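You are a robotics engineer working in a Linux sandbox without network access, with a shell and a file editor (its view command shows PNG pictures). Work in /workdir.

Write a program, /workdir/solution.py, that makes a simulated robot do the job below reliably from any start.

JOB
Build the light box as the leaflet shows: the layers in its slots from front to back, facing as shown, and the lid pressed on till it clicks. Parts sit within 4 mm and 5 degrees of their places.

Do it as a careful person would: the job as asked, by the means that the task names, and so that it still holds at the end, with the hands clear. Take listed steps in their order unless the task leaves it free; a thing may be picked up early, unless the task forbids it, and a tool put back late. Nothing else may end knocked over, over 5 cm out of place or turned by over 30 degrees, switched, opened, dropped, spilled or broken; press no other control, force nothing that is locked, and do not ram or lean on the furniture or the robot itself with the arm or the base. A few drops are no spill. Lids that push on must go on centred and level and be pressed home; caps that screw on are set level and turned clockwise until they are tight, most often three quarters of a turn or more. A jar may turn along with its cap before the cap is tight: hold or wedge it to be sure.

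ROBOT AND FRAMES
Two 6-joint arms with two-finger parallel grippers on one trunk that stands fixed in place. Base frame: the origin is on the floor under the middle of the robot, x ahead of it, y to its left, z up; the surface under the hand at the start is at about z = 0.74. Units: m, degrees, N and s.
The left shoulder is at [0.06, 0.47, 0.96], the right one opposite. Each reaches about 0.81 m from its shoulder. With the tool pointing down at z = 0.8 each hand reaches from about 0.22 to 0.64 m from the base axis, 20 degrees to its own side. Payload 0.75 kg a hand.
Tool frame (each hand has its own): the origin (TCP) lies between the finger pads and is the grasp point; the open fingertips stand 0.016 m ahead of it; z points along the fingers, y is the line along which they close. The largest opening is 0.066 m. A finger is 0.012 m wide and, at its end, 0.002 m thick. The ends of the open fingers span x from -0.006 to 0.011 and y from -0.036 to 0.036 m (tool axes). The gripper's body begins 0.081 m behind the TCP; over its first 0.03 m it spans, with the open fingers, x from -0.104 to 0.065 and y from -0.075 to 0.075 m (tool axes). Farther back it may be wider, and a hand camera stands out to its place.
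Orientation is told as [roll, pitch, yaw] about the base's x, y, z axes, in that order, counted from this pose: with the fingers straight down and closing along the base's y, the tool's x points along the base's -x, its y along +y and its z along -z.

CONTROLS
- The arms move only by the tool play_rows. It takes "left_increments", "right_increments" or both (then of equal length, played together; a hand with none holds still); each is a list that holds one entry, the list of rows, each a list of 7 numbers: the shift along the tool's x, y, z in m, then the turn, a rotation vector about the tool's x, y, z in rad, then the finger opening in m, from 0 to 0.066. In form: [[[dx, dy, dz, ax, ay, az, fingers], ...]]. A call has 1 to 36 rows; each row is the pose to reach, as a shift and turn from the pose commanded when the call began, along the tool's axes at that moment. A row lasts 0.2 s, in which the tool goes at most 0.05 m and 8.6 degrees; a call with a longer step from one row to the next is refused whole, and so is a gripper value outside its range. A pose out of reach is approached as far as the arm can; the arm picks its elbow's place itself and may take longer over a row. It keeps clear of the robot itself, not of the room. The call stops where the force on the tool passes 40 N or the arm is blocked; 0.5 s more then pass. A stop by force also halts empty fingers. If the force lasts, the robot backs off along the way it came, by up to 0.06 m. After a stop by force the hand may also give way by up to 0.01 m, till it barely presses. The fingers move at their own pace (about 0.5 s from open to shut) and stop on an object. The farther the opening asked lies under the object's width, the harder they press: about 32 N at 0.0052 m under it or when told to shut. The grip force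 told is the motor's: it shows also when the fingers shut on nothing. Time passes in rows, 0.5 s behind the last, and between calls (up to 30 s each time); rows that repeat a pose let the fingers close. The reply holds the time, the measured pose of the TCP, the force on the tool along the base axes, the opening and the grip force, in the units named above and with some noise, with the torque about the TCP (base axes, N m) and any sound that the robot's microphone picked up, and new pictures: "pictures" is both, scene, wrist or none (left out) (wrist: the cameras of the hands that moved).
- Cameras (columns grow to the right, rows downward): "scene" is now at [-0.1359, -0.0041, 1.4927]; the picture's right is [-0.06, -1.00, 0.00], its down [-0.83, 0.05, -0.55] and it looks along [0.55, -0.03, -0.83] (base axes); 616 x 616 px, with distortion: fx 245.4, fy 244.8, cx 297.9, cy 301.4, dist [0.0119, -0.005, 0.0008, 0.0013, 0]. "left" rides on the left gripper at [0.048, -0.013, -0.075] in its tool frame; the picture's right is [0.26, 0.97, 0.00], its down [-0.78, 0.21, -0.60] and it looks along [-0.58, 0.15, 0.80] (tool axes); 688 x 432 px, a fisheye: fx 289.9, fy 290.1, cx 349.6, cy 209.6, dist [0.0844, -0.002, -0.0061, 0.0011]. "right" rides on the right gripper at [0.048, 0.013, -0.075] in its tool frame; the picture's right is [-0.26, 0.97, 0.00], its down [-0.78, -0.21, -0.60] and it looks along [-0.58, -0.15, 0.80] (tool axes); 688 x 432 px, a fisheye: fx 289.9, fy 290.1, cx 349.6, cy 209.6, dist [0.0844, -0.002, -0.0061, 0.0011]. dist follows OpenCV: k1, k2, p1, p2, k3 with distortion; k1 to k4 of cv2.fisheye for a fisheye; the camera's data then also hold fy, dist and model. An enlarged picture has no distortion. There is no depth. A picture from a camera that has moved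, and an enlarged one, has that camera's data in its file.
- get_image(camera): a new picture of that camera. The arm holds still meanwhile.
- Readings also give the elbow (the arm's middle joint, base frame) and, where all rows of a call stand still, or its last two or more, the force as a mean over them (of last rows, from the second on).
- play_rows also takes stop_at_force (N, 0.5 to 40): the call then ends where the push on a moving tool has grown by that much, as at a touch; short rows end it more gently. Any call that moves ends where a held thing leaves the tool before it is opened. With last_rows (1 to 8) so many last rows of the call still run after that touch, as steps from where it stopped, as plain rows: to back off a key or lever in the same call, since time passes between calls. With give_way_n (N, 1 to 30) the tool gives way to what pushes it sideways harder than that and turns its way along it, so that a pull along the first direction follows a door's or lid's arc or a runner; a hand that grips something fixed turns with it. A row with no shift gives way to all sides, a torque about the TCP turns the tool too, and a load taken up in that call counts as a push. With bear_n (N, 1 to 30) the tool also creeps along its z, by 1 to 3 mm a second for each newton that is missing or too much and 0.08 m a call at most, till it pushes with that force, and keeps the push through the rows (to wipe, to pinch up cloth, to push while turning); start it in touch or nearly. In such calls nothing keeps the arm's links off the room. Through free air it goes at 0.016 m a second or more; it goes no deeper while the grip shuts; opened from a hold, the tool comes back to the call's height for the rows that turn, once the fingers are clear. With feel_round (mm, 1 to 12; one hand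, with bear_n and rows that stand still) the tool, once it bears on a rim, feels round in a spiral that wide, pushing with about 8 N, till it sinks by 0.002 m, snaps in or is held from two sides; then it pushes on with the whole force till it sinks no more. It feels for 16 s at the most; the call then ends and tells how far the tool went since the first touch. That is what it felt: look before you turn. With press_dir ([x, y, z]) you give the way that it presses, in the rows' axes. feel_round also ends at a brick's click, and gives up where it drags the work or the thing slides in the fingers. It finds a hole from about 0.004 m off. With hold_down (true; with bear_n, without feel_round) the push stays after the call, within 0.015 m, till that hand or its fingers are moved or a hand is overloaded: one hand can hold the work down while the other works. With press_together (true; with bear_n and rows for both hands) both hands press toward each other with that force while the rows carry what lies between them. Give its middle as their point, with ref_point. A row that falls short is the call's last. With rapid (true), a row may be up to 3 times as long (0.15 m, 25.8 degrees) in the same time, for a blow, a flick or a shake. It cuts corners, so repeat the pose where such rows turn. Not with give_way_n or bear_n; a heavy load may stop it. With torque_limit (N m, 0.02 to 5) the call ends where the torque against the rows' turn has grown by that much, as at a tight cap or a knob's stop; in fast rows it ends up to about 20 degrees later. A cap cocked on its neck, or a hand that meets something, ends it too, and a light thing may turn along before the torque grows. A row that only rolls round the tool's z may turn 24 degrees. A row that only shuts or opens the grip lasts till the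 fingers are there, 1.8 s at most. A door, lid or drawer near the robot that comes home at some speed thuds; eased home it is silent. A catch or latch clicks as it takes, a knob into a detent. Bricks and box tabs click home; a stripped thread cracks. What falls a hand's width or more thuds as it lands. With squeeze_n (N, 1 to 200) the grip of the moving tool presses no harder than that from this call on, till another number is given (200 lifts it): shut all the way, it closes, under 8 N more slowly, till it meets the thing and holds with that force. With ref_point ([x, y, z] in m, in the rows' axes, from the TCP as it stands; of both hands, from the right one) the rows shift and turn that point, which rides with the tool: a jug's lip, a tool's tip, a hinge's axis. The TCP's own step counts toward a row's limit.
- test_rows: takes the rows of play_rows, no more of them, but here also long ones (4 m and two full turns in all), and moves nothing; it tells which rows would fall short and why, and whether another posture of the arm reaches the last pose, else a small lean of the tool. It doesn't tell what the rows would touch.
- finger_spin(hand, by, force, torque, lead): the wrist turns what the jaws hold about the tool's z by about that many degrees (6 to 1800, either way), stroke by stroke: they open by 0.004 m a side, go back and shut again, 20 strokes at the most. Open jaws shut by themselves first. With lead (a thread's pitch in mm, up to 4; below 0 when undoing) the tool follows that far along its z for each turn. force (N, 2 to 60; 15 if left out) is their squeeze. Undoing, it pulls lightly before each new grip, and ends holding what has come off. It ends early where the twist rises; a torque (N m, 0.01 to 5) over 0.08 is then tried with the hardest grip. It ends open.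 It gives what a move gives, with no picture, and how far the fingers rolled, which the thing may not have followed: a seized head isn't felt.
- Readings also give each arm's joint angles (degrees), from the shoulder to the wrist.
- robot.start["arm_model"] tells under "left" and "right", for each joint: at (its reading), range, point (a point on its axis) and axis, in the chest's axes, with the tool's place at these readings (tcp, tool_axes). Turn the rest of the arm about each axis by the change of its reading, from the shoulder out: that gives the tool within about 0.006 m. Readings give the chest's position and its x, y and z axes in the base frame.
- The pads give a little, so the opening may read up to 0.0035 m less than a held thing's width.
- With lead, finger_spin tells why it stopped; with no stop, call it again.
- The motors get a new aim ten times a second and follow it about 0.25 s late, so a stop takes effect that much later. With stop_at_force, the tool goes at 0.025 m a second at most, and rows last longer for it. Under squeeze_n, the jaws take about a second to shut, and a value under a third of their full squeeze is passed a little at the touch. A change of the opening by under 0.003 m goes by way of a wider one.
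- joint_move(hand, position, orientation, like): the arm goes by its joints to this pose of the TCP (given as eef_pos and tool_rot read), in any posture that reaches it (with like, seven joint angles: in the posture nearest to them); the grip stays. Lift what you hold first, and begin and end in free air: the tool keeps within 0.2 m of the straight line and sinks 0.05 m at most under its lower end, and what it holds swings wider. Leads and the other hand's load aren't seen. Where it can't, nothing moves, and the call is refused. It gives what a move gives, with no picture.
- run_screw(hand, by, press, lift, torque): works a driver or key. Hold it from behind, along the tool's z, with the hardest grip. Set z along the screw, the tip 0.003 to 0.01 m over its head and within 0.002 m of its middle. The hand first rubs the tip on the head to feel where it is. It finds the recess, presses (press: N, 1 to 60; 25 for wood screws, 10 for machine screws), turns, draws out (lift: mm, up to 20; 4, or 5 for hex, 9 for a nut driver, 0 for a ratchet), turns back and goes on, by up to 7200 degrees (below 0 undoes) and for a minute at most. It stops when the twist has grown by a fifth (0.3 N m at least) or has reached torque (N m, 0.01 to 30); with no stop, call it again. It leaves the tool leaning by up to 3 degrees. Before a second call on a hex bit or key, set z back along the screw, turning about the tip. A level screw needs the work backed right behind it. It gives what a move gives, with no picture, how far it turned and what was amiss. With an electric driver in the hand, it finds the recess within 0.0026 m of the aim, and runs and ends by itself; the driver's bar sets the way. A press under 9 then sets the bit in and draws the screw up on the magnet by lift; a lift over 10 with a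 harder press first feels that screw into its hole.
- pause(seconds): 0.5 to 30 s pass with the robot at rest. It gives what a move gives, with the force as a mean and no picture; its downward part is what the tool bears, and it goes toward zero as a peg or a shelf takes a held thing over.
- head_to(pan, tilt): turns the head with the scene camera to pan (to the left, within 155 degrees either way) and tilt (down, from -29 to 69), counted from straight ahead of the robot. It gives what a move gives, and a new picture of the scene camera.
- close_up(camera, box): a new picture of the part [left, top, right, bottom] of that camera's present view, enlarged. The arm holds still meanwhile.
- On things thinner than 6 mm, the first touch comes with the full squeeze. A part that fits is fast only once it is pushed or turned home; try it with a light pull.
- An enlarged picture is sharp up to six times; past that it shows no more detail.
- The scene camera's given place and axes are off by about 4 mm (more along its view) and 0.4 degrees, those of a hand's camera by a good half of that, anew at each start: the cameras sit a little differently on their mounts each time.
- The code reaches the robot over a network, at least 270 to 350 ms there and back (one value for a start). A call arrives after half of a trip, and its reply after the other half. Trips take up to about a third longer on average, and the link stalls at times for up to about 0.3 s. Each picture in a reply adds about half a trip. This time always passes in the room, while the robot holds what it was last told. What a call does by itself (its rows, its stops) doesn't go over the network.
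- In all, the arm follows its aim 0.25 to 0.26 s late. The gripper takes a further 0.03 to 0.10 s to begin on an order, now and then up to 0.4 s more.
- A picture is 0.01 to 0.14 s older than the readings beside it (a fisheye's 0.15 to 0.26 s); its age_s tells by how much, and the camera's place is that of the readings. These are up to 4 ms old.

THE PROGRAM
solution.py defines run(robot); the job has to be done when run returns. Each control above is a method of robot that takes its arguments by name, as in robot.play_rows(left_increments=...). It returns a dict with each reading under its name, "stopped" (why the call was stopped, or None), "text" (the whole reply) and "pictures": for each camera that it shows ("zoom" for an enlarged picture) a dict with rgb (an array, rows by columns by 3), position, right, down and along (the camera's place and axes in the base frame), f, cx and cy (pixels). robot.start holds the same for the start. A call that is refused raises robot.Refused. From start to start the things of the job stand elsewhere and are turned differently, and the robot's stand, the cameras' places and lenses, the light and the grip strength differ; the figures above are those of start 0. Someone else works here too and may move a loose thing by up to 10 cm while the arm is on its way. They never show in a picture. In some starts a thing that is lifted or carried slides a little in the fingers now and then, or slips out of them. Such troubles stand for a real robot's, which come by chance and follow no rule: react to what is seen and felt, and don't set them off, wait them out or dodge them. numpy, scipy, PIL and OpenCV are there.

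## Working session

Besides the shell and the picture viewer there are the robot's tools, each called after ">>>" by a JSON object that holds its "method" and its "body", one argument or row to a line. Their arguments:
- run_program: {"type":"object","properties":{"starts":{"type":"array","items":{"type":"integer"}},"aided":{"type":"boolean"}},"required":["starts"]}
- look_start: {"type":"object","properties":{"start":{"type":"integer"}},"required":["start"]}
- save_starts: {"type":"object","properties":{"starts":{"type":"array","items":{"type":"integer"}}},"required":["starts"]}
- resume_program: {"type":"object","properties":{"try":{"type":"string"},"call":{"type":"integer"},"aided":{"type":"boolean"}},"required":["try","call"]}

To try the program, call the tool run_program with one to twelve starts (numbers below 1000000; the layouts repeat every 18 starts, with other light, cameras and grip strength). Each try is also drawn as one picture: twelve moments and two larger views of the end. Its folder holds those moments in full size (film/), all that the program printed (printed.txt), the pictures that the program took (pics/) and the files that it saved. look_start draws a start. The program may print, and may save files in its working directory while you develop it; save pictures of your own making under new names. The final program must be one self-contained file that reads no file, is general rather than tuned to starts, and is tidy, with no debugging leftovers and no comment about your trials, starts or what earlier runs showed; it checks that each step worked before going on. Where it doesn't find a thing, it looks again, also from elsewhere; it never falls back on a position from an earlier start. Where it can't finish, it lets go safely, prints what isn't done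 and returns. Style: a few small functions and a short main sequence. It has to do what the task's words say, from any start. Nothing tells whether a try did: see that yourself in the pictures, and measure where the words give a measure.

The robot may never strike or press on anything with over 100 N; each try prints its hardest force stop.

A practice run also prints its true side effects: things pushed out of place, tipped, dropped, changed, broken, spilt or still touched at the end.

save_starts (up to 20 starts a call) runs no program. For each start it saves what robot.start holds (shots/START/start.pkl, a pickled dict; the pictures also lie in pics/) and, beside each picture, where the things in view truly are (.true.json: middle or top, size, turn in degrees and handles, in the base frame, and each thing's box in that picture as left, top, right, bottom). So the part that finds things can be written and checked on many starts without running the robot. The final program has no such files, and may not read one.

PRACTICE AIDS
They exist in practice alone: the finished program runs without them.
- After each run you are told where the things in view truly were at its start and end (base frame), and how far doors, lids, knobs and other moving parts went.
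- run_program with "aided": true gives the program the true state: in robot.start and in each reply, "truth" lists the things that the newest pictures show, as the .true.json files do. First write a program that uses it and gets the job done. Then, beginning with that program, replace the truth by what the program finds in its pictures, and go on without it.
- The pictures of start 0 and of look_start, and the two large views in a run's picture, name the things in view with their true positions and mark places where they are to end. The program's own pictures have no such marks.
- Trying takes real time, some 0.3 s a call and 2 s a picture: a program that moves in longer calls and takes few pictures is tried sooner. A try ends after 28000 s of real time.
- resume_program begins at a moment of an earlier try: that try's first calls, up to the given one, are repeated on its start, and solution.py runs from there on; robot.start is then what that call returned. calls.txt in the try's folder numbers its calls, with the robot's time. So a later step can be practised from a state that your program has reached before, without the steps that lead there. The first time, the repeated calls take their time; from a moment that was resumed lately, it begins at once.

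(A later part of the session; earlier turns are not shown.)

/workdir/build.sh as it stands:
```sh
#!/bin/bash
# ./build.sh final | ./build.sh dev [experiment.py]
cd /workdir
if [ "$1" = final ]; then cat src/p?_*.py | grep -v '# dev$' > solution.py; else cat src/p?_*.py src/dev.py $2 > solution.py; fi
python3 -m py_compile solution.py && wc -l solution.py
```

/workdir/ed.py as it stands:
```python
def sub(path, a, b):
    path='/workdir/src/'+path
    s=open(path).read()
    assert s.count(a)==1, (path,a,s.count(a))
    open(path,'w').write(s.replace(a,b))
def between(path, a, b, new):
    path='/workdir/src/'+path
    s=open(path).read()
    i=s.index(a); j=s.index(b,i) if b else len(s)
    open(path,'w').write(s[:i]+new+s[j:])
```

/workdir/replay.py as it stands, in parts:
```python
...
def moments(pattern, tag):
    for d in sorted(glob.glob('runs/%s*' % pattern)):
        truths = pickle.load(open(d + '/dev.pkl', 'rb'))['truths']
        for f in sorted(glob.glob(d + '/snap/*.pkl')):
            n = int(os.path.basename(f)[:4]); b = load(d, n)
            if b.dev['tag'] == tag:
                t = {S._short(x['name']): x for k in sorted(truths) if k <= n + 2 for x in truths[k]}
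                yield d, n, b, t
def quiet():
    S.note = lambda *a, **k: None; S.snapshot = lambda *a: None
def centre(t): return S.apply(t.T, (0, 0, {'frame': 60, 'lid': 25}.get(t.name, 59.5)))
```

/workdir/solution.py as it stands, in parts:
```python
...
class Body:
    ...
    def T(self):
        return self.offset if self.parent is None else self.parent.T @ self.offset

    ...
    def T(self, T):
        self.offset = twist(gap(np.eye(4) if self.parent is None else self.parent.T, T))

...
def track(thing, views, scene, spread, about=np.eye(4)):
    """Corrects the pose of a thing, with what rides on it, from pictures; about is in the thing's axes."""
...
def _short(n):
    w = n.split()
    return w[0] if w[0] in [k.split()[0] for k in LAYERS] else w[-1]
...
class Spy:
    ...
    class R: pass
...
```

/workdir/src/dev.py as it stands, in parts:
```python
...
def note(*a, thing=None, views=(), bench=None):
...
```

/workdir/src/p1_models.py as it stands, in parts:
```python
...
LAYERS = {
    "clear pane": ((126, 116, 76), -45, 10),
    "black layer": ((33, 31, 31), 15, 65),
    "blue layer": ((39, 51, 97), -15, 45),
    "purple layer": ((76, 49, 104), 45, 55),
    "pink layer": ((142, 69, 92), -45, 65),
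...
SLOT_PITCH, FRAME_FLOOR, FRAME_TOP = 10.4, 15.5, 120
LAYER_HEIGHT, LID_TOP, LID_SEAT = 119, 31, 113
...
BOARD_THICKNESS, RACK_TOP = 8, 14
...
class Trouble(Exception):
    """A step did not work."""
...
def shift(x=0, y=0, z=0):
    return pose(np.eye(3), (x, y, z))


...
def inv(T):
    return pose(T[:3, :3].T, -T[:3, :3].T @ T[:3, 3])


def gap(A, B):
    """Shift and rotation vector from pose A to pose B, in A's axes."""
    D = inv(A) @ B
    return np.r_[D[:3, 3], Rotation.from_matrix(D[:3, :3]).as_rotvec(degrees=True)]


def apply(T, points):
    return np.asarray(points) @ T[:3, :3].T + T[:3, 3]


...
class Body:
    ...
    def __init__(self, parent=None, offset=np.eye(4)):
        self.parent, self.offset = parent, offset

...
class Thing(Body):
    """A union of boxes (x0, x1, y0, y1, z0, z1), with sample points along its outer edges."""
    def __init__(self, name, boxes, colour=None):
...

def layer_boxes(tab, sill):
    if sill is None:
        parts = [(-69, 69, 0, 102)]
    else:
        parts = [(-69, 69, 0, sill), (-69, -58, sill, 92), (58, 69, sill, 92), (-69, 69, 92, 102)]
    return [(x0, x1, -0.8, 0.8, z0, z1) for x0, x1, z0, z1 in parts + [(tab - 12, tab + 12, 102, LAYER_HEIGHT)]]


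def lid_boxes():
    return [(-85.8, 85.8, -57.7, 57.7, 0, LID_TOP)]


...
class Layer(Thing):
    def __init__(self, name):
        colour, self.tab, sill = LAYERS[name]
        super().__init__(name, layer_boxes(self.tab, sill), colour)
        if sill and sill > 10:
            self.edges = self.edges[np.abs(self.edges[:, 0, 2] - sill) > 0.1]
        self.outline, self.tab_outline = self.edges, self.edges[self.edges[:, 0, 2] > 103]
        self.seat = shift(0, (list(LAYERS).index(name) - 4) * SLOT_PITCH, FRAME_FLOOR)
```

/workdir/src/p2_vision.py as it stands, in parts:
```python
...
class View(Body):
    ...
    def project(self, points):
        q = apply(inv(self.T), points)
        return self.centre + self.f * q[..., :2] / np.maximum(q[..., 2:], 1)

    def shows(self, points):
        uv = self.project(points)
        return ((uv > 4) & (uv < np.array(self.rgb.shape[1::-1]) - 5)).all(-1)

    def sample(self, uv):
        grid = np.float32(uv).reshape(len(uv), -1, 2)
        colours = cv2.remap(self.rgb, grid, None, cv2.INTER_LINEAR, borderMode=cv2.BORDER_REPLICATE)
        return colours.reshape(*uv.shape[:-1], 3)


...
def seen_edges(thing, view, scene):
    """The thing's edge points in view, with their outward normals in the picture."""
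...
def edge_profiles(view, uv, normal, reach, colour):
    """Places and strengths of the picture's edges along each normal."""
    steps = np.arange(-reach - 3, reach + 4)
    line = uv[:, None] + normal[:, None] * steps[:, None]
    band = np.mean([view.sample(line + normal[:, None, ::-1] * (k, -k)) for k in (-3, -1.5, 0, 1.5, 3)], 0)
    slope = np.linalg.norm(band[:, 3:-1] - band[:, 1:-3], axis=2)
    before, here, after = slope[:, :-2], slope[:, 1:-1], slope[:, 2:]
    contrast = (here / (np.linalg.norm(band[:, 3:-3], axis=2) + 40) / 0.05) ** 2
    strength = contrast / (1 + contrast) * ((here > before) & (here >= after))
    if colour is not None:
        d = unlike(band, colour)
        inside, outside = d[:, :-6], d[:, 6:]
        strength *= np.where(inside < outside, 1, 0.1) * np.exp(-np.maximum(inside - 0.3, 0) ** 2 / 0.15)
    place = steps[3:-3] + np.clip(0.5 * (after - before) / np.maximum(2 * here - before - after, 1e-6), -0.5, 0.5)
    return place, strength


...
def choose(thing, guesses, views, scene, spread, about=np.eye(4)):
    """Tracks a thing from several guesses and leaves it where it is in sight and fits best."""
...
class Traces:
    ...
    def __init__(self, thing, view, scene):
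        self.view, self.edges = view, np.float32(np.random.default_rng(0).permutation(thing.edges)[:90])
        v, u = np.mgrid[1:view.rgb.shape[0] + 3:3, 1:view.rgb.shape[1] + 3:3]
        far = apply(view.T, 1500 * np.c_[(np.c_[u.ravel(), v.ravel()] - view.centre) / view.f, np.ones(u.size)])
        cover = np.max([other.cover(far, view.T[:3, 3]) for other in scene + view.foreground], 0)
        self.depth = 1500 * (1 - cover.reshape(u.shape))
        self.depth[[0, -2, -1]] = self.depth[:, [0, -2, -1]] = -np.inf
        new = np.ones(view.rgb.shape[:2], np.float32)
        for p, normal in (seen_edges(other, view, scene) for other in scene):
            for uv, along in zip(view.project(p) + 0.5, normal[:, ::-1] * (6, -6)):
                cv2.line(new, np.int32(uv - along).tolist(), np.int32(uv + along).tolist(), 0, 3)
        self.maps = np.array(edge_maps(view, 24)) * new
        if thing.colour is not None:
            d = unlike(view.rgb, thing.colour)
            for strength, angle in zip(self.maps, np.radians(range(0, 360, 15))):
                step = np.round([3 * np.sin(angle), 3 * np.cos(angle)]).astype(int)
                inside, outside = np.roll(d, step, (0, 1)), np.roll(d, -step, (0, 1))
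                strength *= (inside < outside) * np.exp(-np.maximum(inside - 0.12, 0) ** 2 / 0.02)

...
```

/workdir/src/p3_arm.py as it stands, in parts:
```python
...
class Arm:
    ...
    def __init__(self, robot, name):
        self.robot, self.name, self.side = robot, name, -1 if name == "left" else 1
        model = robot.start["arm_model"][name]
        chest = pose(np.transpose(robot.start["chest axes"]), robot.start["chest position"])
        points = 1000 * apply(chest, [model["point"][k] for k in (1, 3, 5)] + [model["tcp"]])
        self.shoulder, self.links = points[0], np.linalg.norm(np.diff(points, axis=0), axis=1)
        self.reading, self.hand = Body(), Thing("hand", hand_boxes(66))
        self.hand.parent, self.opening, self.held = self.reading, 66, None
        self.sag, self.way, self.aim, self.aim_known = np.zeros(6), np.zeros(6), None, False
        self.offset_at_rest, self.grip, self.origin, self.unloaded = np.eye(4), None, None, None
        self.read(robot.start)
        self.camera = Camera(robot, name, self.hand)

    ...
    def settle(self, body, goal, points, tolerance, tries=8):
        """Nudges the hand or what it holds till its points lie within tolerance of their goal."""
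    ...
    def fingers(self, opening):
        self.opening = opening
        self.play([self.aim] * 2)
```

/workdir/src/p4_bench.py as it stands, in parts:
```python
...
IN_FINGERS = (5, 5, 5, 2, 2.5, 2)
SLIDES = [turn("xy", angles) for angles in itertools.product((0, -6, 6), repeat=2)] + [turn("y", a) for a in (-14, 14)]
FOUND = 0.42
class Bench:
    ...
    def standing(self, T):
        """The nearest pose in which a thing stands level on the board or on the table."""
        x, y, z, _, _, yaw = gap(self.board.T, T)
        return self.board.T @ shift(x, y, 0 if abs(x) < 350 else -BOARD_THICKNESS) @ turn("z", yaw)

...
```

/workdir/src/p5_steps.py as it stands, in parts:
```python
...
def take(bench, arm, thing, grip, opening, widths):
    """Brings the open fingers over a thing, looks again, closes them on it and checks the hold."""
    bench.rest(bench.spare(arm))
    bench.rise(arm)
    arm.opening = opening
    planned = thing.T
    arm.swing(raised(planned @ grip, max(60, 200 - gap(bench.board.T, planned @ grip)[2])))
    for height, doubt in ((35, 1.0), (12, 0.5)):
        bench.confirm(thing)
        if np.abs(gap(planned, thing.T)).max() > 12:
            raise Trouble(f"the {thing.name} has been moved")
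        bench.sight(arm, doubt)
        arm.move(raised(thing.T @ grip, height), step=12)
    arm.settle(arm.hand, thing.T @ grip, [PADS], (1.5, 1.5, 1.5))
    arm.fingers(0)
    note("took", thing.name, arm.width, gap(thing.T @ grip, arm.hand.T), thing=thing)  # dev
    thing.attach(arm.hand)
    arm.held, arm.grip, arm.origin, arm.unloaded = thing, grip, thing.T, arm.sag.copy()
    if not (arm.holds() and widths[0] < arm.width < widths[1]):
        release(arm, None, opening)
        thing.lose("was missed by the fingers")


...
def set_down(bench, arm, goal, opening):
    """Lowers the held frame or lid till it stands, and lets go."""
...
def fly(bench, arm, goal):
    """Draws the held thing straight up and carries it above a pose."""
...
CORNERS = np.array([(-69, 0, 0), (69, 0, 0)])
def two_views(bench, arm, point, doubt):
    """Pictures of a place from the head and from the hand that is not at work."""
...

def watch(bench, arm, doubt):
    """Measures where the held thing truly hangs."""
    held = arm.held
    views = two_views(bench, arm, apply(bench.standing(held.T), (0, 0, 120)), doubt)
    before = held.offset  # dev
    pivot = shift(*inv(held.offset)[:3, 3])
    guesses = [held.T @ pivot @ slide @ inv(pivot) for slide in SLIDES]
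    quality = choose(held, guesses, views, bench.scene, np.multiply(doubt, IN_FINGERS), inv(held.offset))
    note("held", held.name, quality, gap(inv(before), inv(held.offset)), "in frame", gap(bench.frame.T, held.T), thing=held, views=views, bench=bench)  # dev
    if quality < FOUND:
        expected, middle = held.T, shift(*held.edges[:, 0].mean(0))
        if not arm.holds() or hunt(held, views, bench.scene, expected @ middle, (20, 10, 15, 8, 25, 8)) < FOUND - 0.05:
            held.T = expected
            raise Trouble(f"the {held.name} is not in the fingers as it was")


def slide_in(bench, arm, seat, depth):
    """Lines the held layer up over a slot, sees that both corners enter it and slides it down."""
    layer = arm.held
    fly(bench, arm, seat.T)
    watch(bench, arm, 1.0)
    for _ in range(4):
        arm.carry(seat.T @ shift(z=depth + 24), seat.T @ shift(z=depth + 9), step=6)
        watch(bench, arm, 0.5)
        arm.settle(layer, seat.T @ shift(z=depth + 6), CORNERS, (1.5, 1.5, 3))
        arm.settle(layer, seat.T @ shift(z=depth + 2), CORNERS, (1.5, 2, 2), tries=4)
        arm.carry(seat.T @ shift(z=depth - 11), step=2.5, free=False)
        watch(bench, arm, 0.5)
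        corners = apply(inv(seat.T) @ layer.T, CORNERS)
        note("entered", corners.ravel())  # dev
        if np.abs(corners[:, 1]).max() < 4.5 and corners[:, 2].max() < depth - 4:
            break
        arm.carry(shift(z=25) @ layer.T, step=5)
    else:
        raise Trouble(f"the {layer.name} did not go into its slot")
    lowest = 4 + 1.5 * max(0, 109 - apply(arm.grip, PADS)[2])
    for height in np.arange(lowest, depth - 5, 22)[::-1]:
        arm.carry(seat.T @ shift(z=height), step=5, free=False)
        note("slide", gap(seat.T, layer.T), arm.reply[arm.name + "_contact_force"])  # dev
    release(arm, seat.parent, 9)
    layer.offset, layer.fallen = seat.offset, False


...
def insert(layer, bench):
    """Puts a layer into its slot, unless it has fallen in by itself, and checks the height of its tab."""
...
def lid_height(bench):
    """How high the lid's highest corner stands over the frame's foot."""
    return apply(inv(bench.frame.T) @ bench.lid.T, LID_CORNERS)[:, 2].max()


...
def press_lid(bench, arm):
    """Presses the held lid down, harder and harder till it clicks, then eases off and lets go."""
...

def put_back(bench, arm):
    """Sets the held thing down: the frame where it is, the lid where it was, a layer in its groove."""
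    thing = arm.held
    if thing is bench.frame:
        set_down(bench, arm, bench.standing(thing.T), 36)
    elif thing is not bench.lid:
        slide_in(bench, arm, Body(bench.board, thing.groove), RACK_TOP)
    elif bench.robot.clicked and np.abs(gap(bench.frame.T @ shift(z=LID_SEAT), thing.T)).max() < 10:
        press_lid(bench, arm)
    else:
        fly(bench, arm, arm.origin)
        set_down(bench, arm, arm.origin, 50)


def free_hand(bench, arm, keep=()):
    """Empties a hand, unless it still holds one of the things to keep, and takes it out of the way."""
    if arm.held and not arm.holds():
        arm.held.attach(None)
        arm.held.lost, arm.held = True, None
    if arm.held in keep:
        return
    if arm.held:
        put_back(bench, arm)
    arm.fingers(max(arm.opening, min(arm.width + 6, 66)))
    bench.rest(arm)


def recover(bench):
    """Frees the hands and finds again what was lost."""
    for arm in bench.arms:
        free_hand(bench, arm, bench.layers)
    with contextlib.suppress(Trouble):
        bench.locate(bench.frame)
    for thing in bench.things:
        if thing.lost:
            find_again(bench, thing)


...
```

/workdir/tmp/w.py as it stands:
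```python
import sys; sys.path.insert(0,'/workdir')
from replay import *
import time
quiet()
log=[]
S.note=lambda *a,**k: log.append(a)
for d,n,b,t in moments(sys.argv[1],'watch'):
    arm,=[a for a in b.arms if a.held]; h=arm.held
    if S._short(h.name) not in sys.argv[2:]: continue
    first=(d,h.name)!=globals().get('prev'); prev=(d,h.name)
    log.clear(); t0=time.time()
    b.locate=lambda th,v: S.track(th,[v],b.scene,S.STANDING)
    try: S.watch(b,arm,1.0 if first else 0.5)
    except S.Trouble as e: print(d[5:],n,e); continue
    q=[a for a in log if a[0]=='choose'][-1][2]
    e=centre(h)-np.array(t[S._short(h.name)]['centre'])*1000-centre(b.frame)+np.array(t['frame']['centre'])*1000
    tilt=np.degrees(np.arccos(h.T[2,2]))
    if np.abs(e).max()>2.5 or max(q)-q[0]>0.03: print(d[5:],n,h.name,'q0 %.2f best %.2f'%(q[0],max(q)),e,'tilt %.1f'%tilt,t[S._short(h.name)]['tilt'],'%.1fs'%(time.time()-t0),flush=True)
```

```bash
cd /workdir && cp -r src old/src_v3 && python3 - <<'EOF'
from ed import *
# 1. watch
between('p5_steps.py','def watch(','def slide_in(','''def watch(bench, arm, doubt):
    """Measures where the held thing truly hangs, also after a slide in the fingers."""
    held = arm.held
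    views = two_views(bench, arm, apply(bench.standing(held.T), (0, 0, 120)), doubt)
    before, pivot = held.offset, shift(*inv(held.offset)[:3, 3])
    guesses = [held.T @ pivot @ slide @ inv(pivot) for slide in SLIDES]
    quality = choose(held, guesses, views, bench.scene, np.multiply(doubt, IN_FINGERS), inv(before))
    note("held", held.name, quality, gap(inv(before), inv(held.offset)), "in frame", gap(bench.frame.T, held.T), thing=held, views=views, bench=bench)  # dev
    if quality < FOUND - 0.05:
        held.offset = before
        raise Trouble(f"the {held.name} is not in the fingers as it was")


''')
# 2. put_back
between('p5_steps.py','def put_back(','def free_hand(','''def put_back(bench, arm):
    """Sets the held thing down where it was taken; the frame, and a lid that has clicked, stay where they are."""
    thing = arm.held
    if thing is bench.frame:
        set_down(bench, arm, bench.standing(thing.T), 36)
    elif thing is bench.lid and bench.robot.clicked and lid_height(bench) < FRAME_TOP + 5:
        press_lid(bench, arm)
    else:
        origin, thing.offset = arm.taken
        fly(bench, arm, origin)
        arm.settle(thing, shift(z=RACK_TOP + 4) @ origin, CORNERS, (1.5, 1, 2))
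        set_down(bench, arm, origin, arm.width + 20)
        thing.lost = thing is not bench.lid


''')
sub('p5_steps.py','arm.held, arm.grip, arm.origin, arm.unloaded = thing, grip, thing.T, arm.sag.copy()','arm.held, arm.grip, arm.taken, arm.unloaded = thing, grip, (thing.T, thing.offset), arm.sag.copy()')
sub('p3_arm.py','self.grip, self.origin, self.unloaded','self.grip, self.taken, self.unloaded')
sub('p5_steps.py','''def recover(bench):
    """Frees the hands and finds again what was lost."""
    for arm in bench.arms:
        free_hand(bench, arm, bench.layers)''','''def recover(bench, keep):
    """Frees the hands and finds again what was lost."""
    for arm in bench.arms:
        free_hand(bench, arm, keep)''')
sub('p5_steps.py','''                recover(bench)''','''                recover(bench, keep=bench.layers if again == 1 else ())''')
EOF
grep -n "clicked" src/*.py; cat replay.py
```

```text
src/p3_arm.py:7:        self.robot, self.start, self.Refused, self.clicked = robot, robot.start, robot.Refused, False
src/p3_arm.py:12:            self.clicked |= any(sound in reply["text"].partition("heard")[2] for sound in ("snap", "click"))
src/p5_steps.py:285:    bench.robot.clicked = False
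src/p5_steps.py:293:        if bench.robot.clicked or lid_height(bench) < FRAME_TOP - 2:
src/p5_steps.py:305:        if not bench.robot.clicked:
src/p5_steps.py:313:    """Puts the lid on and checks that it has clicked and sits on the frame."""
src/p5_steps.py:316:    if not (bench.robot.clicked and lid.parent is bench.frame):
src/p5_steps.py:322:    if not bench.robot.clicked:
src/p5_steps.py:325:        raise Trouble("the lid has clicked but does not seem to sit level")
src/p5_steps.py:331:    """Sets the held thing down where it was taken; the frame, and a lid that has clicked, stay where they are."""
src/p5_steps.py:335:    elif thing is bench.lid and bench.robot.clicked and lid_height(bench) < FRAME_TOP + 5:
"""Offline replay of recorded moments."""
import sys, glob, pickle, json, io, contextlib, os
import numpy as np, cv2
import solution as S
class Fake:
    Refused = RuntimeError
    def __init__(s, d):
        s.files = sorted(glob.glob(d + '/pics/*_zoom.png'), key=lambda f: int(os.path.basename(f).split('_')[0])); s.k = 0
    def close_up(s, **k):
        f = s.files[s.k]; s.k += 1
        p = json.load(open(f[:-4] + '.json')); p['rgb'] = cv2.imread(f)[..., ::-1]
        return {'pictures': {'zoom': p}}
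def load(d, call):
    r = Fake(d); b = S.restore(r, d + '/snap/%04d.pkl' % call, int(d.split('start')[1])); r.k = b.dev['zooms']; return b
def moments(pattern, tag):
    for d in sorted(glob.glob('runs/%s*' % pattern)):
        truths = pickle.load(open(d + '/dev.pkl', 'rb'))['truths']
        for f in sorted(glob.glob(d + '/snap/*.pkl')):
            n = int(os.path.basename(f)[:4]); b = load(d, n)
            if b.dev['tag'] == tag:
                t = {S._short(x['name']): x for k in sorted(truths) if k <= n + 2 for x in truths[k]}
                yield d, n, b, t
def quiet():
    S.note = lambda *a, **k: None; S.snapshot = lambda *a: None
def centre(t): return S.apply(t.T, (0, 0, {'frame': 60, 'lid': 25}.get(t.name, 59.5)))
```

```bash
cd /workdir && python3 - <<'EOF'
from ed import *
sub('p5_steps.py','bench.robot.clicked and lid_height(bench) < FRAME_TOP + 5:','bench.robot.clicked and np.abs(gap(bench.frame.T, thing.T)[:2]).max() < 10:')
EOF
cat > tmp/w2.py <<'EOF'
import sys; sys.path.insert(0,'/workdir')
from replay import *
import collections
quiet()
log=[]; R=collections.defaultdict(list)
S.note=lambda *a,**k: log.append(a)
for d,n,b,t in moments(sys.argv[1],'watch'):
    arm,=[a for a in b.arms if a.held]; h=arm.held
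    if sys.argv[2:] and S._short(h.name) not in sys.argv[2:]: continue
    first=(d,h.name)!=globals().get('prev'); prev=(d,h.name)
    log.clear()
    b.locate=lambda th,v: S.track(th,[v],b.scene,S.STANDING)
    try: S.watch(b,arm,1.0 if first else 0.5)
    except S.Trouble as e: print(d[5:],n,e); continue
    except IndexError: continue
    q=[a for a in log if a[0]=='choose'][-1][2]
    e=centre(h)-np.array(t[S._short(h.name)]['centre'])*1000-centre(b.frame)+np.array(t['frame']['centre'])*1000
    R[h.name].append(np.r_[max(q),np.abs(e@b.frame.T[:3,:3])])
for k,v in R.items():
    v=np.array(v); print('%-18s n %d q mean %.2f min %.2f'%(k,len(v),v[:,0].mean(),v[:,0].min()),'rms',np.sqrt((v[:,1:]**2).mean(0)),'max',v[:,1:].max(0))
EOF
./build.sh dev && cp solution.py tmp/sol_before.py && time python3 tmp/w2.py 016 clear black white orange
```

```text
1410 solution.py
clear pane         n 36 q mean 0.53 min 0.45 rms [0.5 1.7 1.1] max [1.3 3.  5.1]
black layer        n 36 q mean 0.88 min 0.74 rms [0.4 0.7 1.1] max [1.1 2.  3.8]
orange layer       n 36 q mean 0.83 min 0.76 rms [0.6 0.9 0.8] max [1.5 2.  1.6]
white diffuser     n 38 q mean 0.79 min 0.63 rms [0.4 0.6 0.5] max [0.7 1.2 1.8]
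real	2m39.803s
user	4m17.097s
sys	0m2.808s
```

```bash
cd /workdir && python3 - <<'EOF'
from ed import *
sub('p1_models.py','"clear pane": ((126, 116, 76), -45, 10)','"clear pane": ((126, 116, 76), -45, 13)')
sub('p1_models.py','parts = [(-69, 69, 0, sill), (-69, -58, sill, 92), (58, 69, sill, 92), (-69, 69, 92, 102)]','parts = [(-69, 69, 0, sill), (-69, -57.5, sill, 91), (57.5, 69, sill, 91), (-69, 69, 91, 102)]')
sub('p1_models.py','if sill and sill > 10:','if sill and name != "clear pane":')
EOF
./build.sh dev && cp solution.py tmp/s1.py && (OMP_NUM_THREADS=1 python3 tmp/w2.py 016 clear black > tmp/o1.txt &) ; sleep 5
python3 - <<'EOF'
from ed import *
sub('p2_vision.py','np.where(inside < outside, 1, 0.1)','np.where(inside < outside + 0.1, 1, 0.1)')
sub('p2_vision.py','strength *= (inside < outside) *','strength *= (inside < outside + 0.1) *')
EOF
./build.sh dev && OMP_NUM_THREADS=1 python3 tmp/w2.py 016 clear black white orange; echo; cat tmp/o1.txt
```

```text
1410 solution.py
1410 solution.py
clear pane         n 36 q mean 0.53 min 0.46 rms [0.4 1.8 0.9] max [1.4 3.1 3. ]
black layer        n 36 q mean 0.78 min 0.61 rms [0.4 0.6 0.8] max [1.1 1.8 2.9]
orange layer       n 36 q mean 0.84 min 0.76 rms [0.5 0.8 0.6] max [1.3 2.  1.4]
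white diffuser     n 38 q mean 0.81 min 0.68 rms [0.4 0.6 0.6] max [0.7 1.2 1.8]

clear pane         n 36 q mean 0.52 min 0.45 rms [0.5 1.8 0.9] max [1.4 3.1 3. ]
black layer        n 36 q mean 0.77 min 0.59 rms [0.4 0.7 0.8] max [1.2 1.8 2.9]
```

```bash
cd /workdir && cat > tmp/w3.py <<'EOF'
import sys; sys.path.insert(0,'/workdir')
from replay import *
quiet()
got=[]
S.note=lambda *a,**k: got.append(k.get('views')) if a[0]=='held' else None
k=0
for d,n,b,t in moments(sys.argv[1],'watch'):
    arm,=[a for a in b.arms if a.held]; h=arm.held
    if S._short(h.name)!=sys.argv[2]: continue
    b.locate=lambda th,v: S.track(th,[v],b.scene,S.STANDING)
    S.watch(b,arm,1.0)
    ims=[]
    for v in got[-1]:
        uv=v.project(S.seen_edges(h,v,b.scene)[0]); lo=np.int32(uv.min(0)-15).clip(0); hi=np.int32(uv.max(0)+15)
        im=np.uint8(v.rgb[lo[1]:hi[1],lo[0]:hi[0],::-1].clip(0,255)); s=800/max(im.shape[:2]); im=cv2.resize(im,None,fx=s,fy=s,interpolation=cv2.INTER_CUBIC)
        for u in uv: cv2.circle(im,tuple(int(a) for a in ((u-lo+0.5)*s-0.5)*16),24,(0,0,255),-1,cv2.LINE_AA,4)
        c=np.zeros((800,800,3),np.uint8); c[:im.shape[0],:im.shape[1]]=im[:800,:800]; ims.append(c)
    cv2.imwrite('tmp/w3.png',np.hstack(ims)); break
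EOF
python3 tmp/w3.py 016_start100 clear
```

```text
(no output)
```

View /workdir/tmp/w3.png

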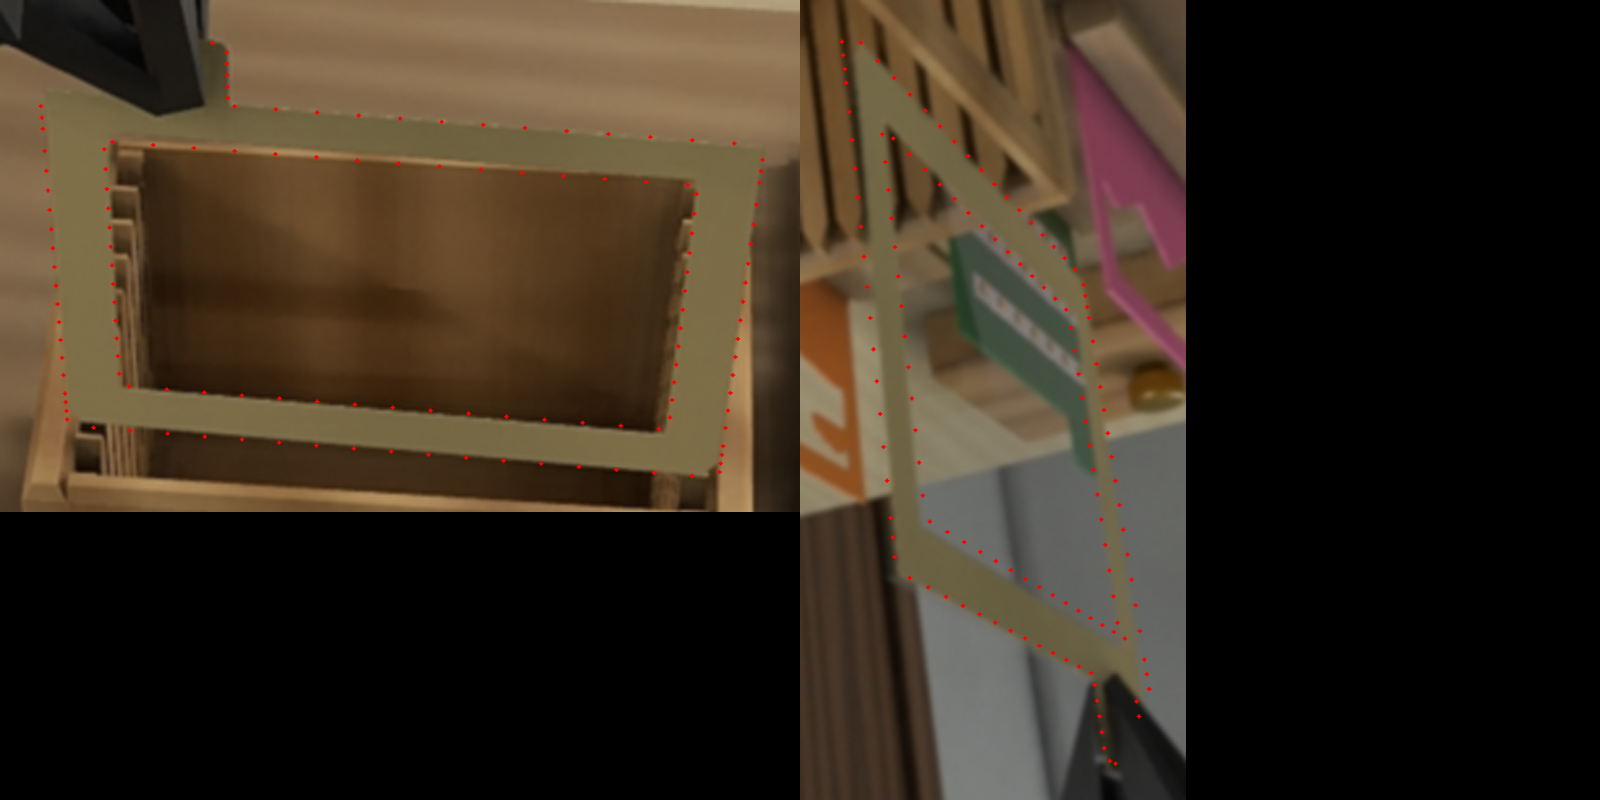

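```bash
cd /workdir && cat > tmp/w4.py <<'EOF'
import sys; sys.path.insert(0,'/workdir')
from replay import *
quiet()
got=[]
S.note=lambda *a,**k: got.append(k.get('views')) if a[0]=='held' else None
M=[]
for d,n,b,t in moments('016','watch'):
    arm,=[a for a in b.arms if a.held]; h=arm.held
    if S._short(h.name)!=sys.argv[1] or any(m[0]==d for m in M): continue
    b.locate=lambda th,v: S.track(th,[v],b.scene,S.STANDING)
    S.watch(b,arm,1.0); M.append((d,b,h,got[-1],t,h.T))
def rate(P,show=False):
    out=[]
    tab=M[0][2].tab; sill=S.LAYERS[M[0][2].name][2]
    W,w,z0,s,zt,z1,y0,y1=[P[k] for k in 'W w z0 s zt z1 y0 y1'.split()]
    parts=[(-W,W,z0,s),(-W,-w,s,zt),(w,W,s,zt),(-W,W,zt,z1),(tab-12,tab+12,z1,119)]
    m=S.Thing('x',[(a,b,y0,y1,c,d) for a,b,c,d in parts])
    if sill>20: m.edges=m.edges[abs(m.edges[:,0,2]-s)>.1]
    for d,b,h,views,t,T in M:
        h.edges,h.low,h.high=m.edges,m.low,m.high; h.T=T
        q=S.track(h,views,b.scene,(1.5,1.5,1.5,1,1,1),S.shift(z=50))
        e=centre(h)-np.array(t[S._short(h.name)]['centre'])*1000-centre(b.frame)+np.array(t['frame']['centre'])*1000
        out.append(np.r_[q,e@b.frame.T[:3,:3]])
    out=np.array(out)
    if show: print(P,'q %.3f'%out[:,0].mean(),'bias',out[:,1:].mean(0),'sd',out[:,1:].std(0),flush=True)
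    return out[:,0].mean()
P=dict(W=69,w=58,z0=0,s=10 if sys.argv[1]=='clear' else 65,zt=92,z1=102,y0=-0.8,y1=-0.6 if sys.argv[1]=='clear' else 0.8)
best=rate(P,True)
for step in (0.6,0.3):
    for k in 'y1 W w z0 s zt'.split():
        for sg in (1,-1):
            while True:
                Q=dict(P); Q[k]=round(Q[k]+sg*step,2)
                if Q['y1']<=Q['y0']+0.05: break
                r=rate(Q)
                if r>best+0.001: best,P=r,Q
                else: break
    rate(P,True)
EOF
(OMP_NUM_THREADS=1 python3 tmp/w4.py black > tmp/o1.txt &); OMP_NUM_THREADS=1 python3 tmp/w4.py clear; sleep 10; cat tmp/o1.txt
```

```text
{'W': 69, 'w': 58, 'z0': 0, 's': 10, 'zt': 92, 'z1': 102, 'y0': -0.8, 'y1': -0.6} q 0.493 bias [ 0.  -1.3 -0.5] sd [0.4 0.5 0.5]
{'W': 68.4, 'w': 56.8, 'z0': -0.6, 's': 10, 'zt': 92.6, 'z1': 102, 'y0': -0.8, 'y1': 1.2} q 0.605 bias [ 0.2 -2.7  0.4] sd [0.4 0.6 0.3]
{'W': 68.4, 'w': 57.1, 'z0': -0.9, 's': 10.3, 'zt': 92.6, 'z1': 102, 'y0': -0.8, 'y1': 0.9} q 0.620 bias [ 0.2 -2.5  0.3] sd [0.4 0.5 0.4]
{'W': 69, 'w': 58, 'z0': 0, 's': 65, 'zt': 92, 'z1': 102, 'y0': -0.8, 'y1': 0.8} q 0.884 bias [ 0.2 -0.5 -1.1] sd [0.5 0.5 0.4]
{'W': 69, 'w': 58, 'z0': 0, 's': 65, 'zt': 92, 'z1': 102, 'y0': -0.8, 'y1': 0.8} q 0.884 bias [ 0.2 -0.5 -1.1] sd [0.5 0.5 0.4]
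{'W': 69, 'w': 58, 'z0': 0.3, 's': 65, 'zt': 92, 'z1': 102, 'y0': -0.8, 'y1': 0.5} q 0.897 bias [ 0.1 -0.4 -1.2] sd [0.5 0.5 0.4]
```

```bash
cd /workdir && python3 - <<'EOF'
from ed import *
sub('p1_models.py','"clear pane": ((126, 116, 76), -45, 13)','"clear pane": ((126, 116, 76), -45, 10)')
sub('p1_models.py','parts = [(-69, 69, 0, sill), (-69, -57.5, sill, 91), (57.5, 69, sill, 91), (-69, 69, 91, 102)]','parts = [(-69, 69, 0, sill), (-69, -58, sill, 92), (58, 69, sill, 92), (-69, 69, 92, 102)]')
sub('p1_models.py','if sill and name != "clear pane":','if sill and sill > 10:')
EOF
./build.sh dev
cat > tmp/w5.py <<'EOF'
import sys; sys.path.insert(0,'/workdir')
from replay import *
quiet()
got=[]
S.note=lambda *a,**k: got.append(k.get('views')) if a[0]=='held' else None
rows=[]
for st in sys.argv[1:]:
  for d,n,b,t in moments(st,'watch'):
    arm,=[a for a in b.arms if a.held]; h=arm.held
    b.locate=lambda th,v: S.track(th,[v],b.scene,S.STANDING)
    S.watch(b,arm,1.0)
    ims=[]
    for v in got[-1]:
        x,z=np.meshgrid(np.arange(-80,80,0.2),np.arange(125,-15,-0.2))
        uv=v.project(S.apply(h.T,np.stack([x,0*x,z],-1)))
        im=np.uint8(v.sample(uv).clip(0,255)[...,::-1]).copy()
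        for p in h.edges[:,0]: cv2.circle(im,(int((p[0]+80)*5),int((125-p[2])*5)),1,(0,0,255),-1)
        ims.append(im); print(S.apply(S.inv(h.T),v.T[:3,3]))
    rows.append(np.hstack(ims)); break
cv2.imwrite('tmp/w3.png',np.vstack(rows))
EOF
python3 tmp/w5.py 016_start100 016_start93
```

```text
1410 solution.py
[  30.6 -449.9  593.1]
[ 345.8 -108.7  180.6]
[  -6.4 -438.7  598.7]
[ 410.4 -108.3  176.8]
```

View /workdir/tmp/w3.png

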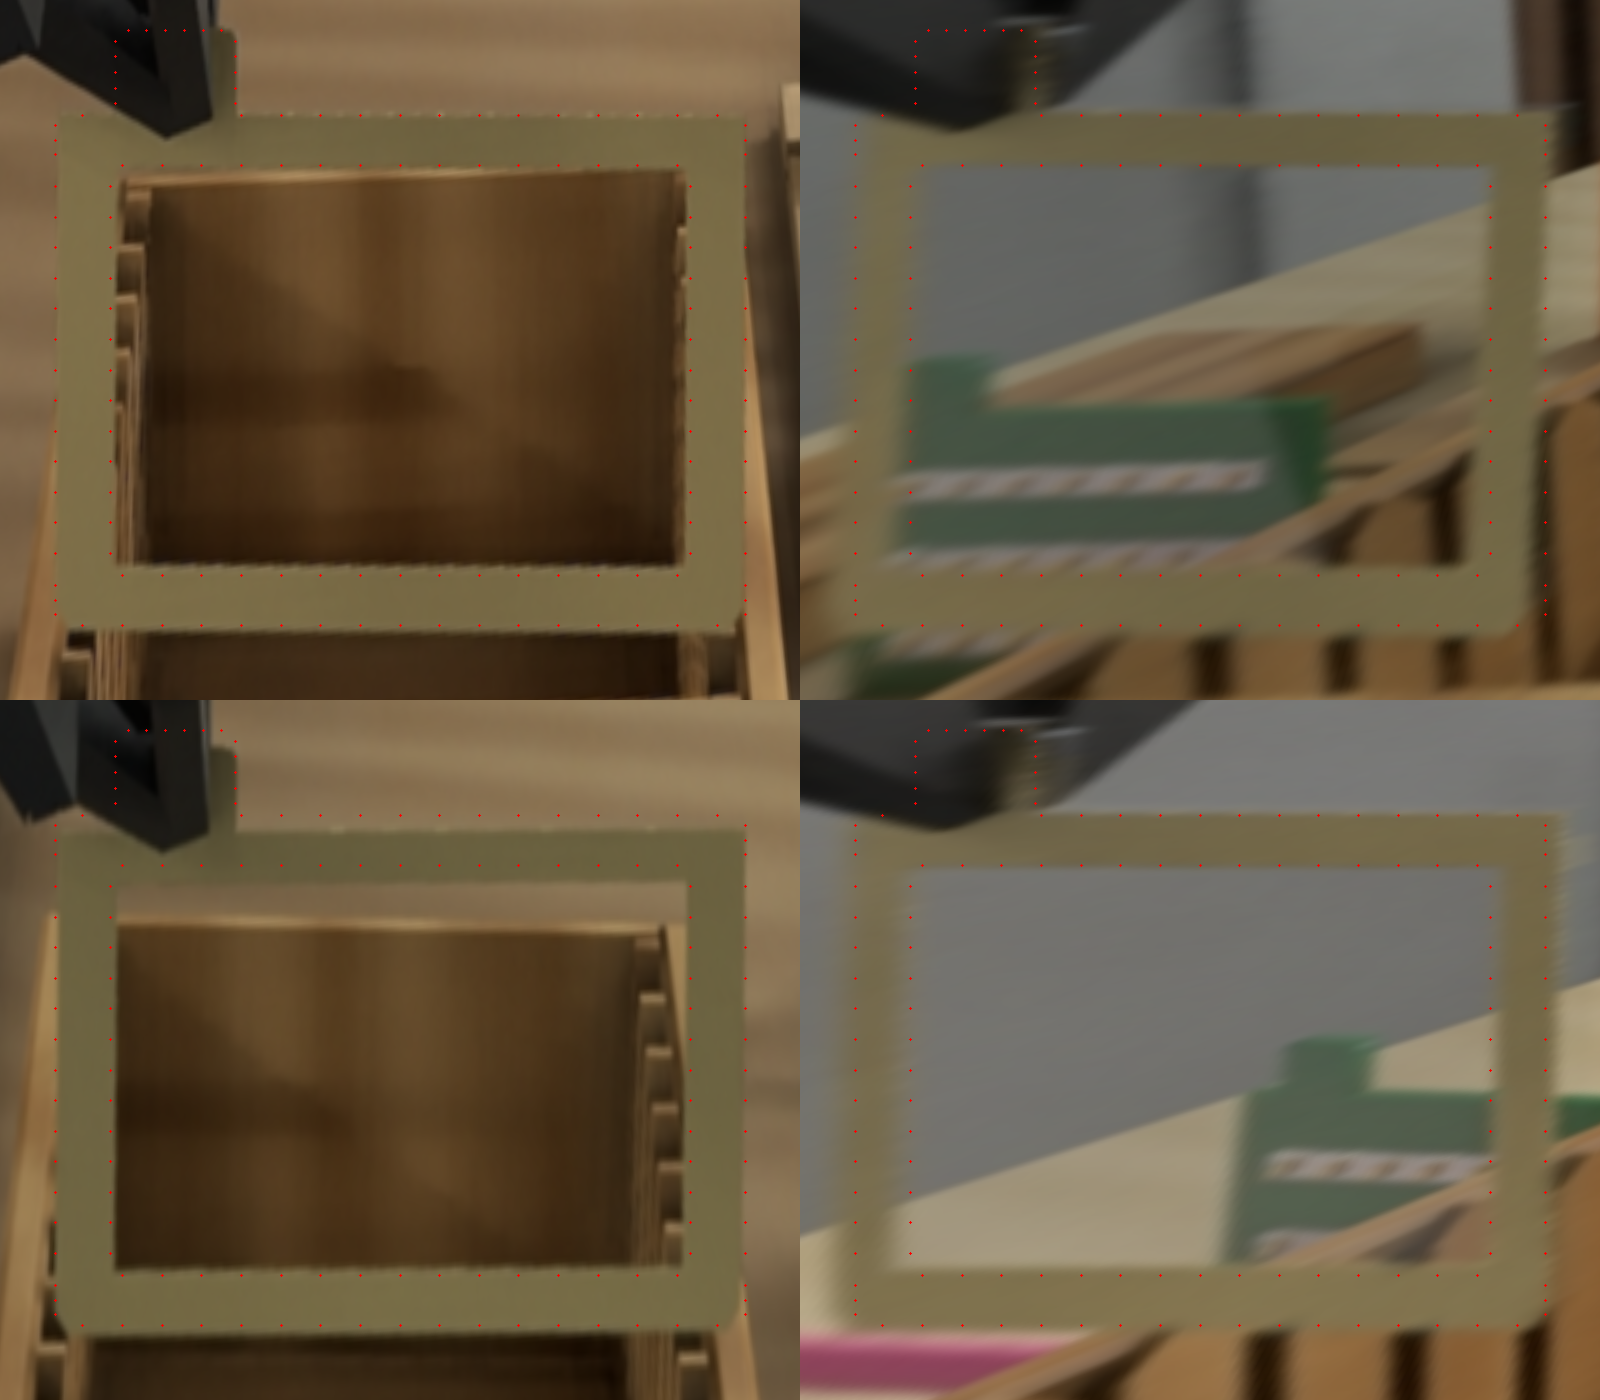

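```bash
cd /workdir && sed -i 's/^P=dict.*/P=dict(W=68.4,w=57,z0=0,s=13,zt=91.3,z1=102,y0=-0.9,y1=-0.7)/; s/(1.5,1.5,1.5,1,1,1),S.shift(z=50))/(3,3,3,2,2,2),S.shift(z=50))/' tmp/w4.py && sed -i "s/for step in (0.6,0.3):/for step in (0.3,):/" tmp/w4.py && time python3 tmp/w4.py clear
```

```text
{'W': 68.4, 'w': 57, 'z0': 0, 's': 13, 'zt': 91.3, 'z1': 102, 'y0': -0.9, 'y1': -0.7} q 0.643 bias [ 0.2 -1.3 -0.2] sd [0.4 0.5 0.5]
{'W': 68.7, 'w': 57, 'z0': 0.3, 's': 13, 'zt': 91.6, 'z1': 102, 'y0': -0.9, 'y1': -0.4} q 0.691 bias [ 0.1 -1.5 -0.3] sd [0.4 0.5 0.5]
real	1m22.123s
user	1m43.330s
sys	0m0.763s
```

```bash
cd /workdir && python3 - <<'EOF'
from ed import *
sub('p1_models.py','"clear pane": ((126, 116, 76), -45, 10)','"clear pane": ((126, 116, 76), -45, 13)')
between('p1_models.py','def layer_boxes(','def lid_boxes(','''def layer_boxes(tab, sill, clear):
    """A card with its tab; of the clear pane, only the border on its front face shows."""
    front, back, side, top = (-1.8, -1.4, 57, 91.5) if clear else (-0.8, 0.8, 58, 92)
    if sill is None:
        parts = [(-69, 69, 0, 102)]
    else:
        parts = [(-69, 69, 0, sill), (-69, -side, sill, top), (side, 69, sill, top), (-69, 69, top, 102)]
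    return [(x0, x1, front, back, z0, z1) for x0, x1, z0, z1 in parts + [(tab - 12, tab + 12, 102, LAYER_HEIGHT)]]


''')
sub('p1_models.py','''        super().__init__(name, layer_boxes(self.tab, sill), colour)
        if sill and sill > 10:
''','''        clear = name == "clear pane"
        super().__init__(name, layer_boxes(self.tab, sill, clear), colour)
        if sill and not clear:
''')
EOF
./build.sh dev && python3 tmp/w2.py 016 clear && python3 tmp/w5.py 016_start100 016_start93
```

```text
1413 solution.py
clear pane         n 36 q mean 0.69 min 0.54 rms [0.5 0.5 1.2] max [1.3 1.4 6.4]
[  29.9 -458.   587.1]
[ 345.5 -111.1  179.8]
[ -12.1 -445.4  594.7]
[ 408.9 -114.4  177.4]
```

View /workdir/tmp/w3.png

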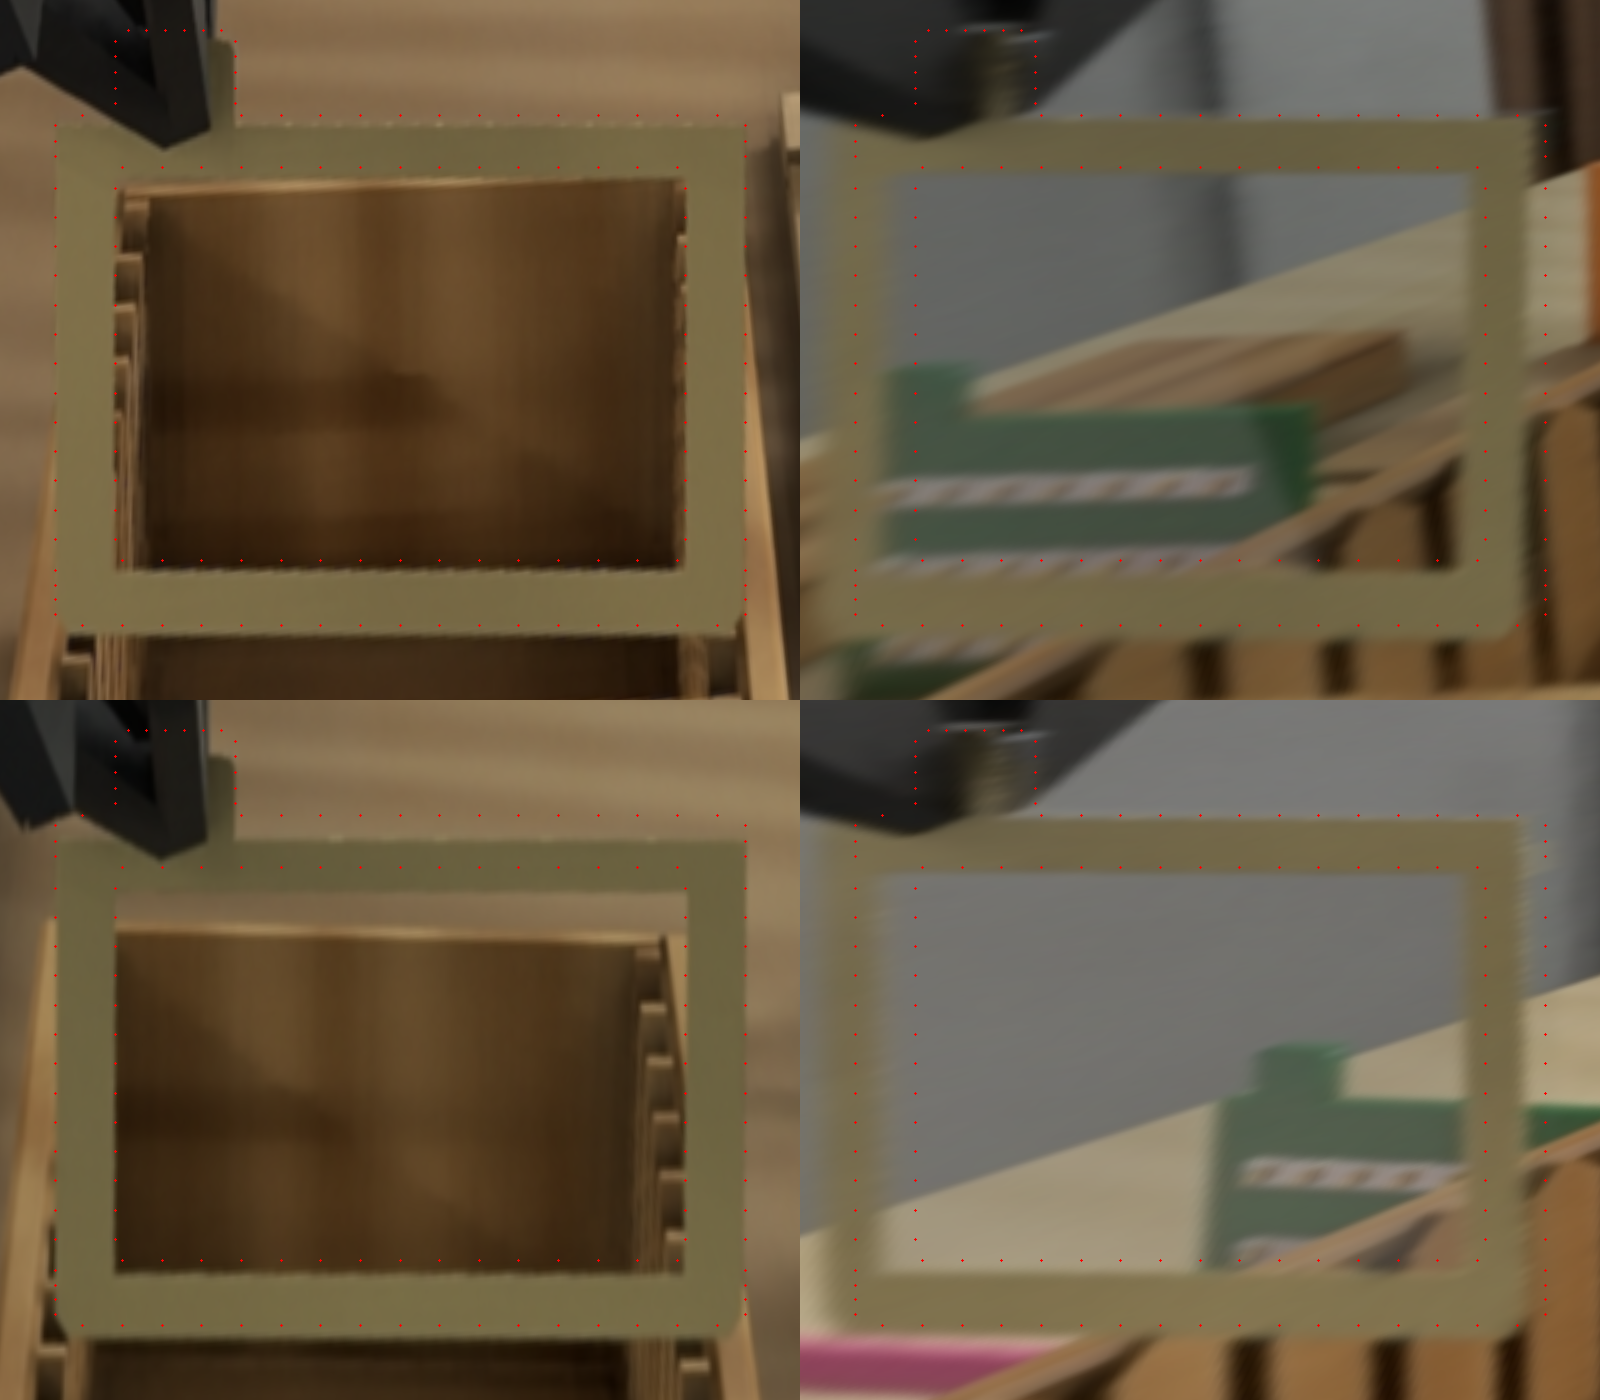

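```bash
cd /workdir && python3 tmp/w.py 016 clear; python3 tmp/w.py 018 clear; python3 tmp/w.py 014 clear
```

```text
016_start90 79 clear pane q0 0.54 best 0.54 [ 1.  -1.  -6.4] tilt 1.3 2 0.8s
```

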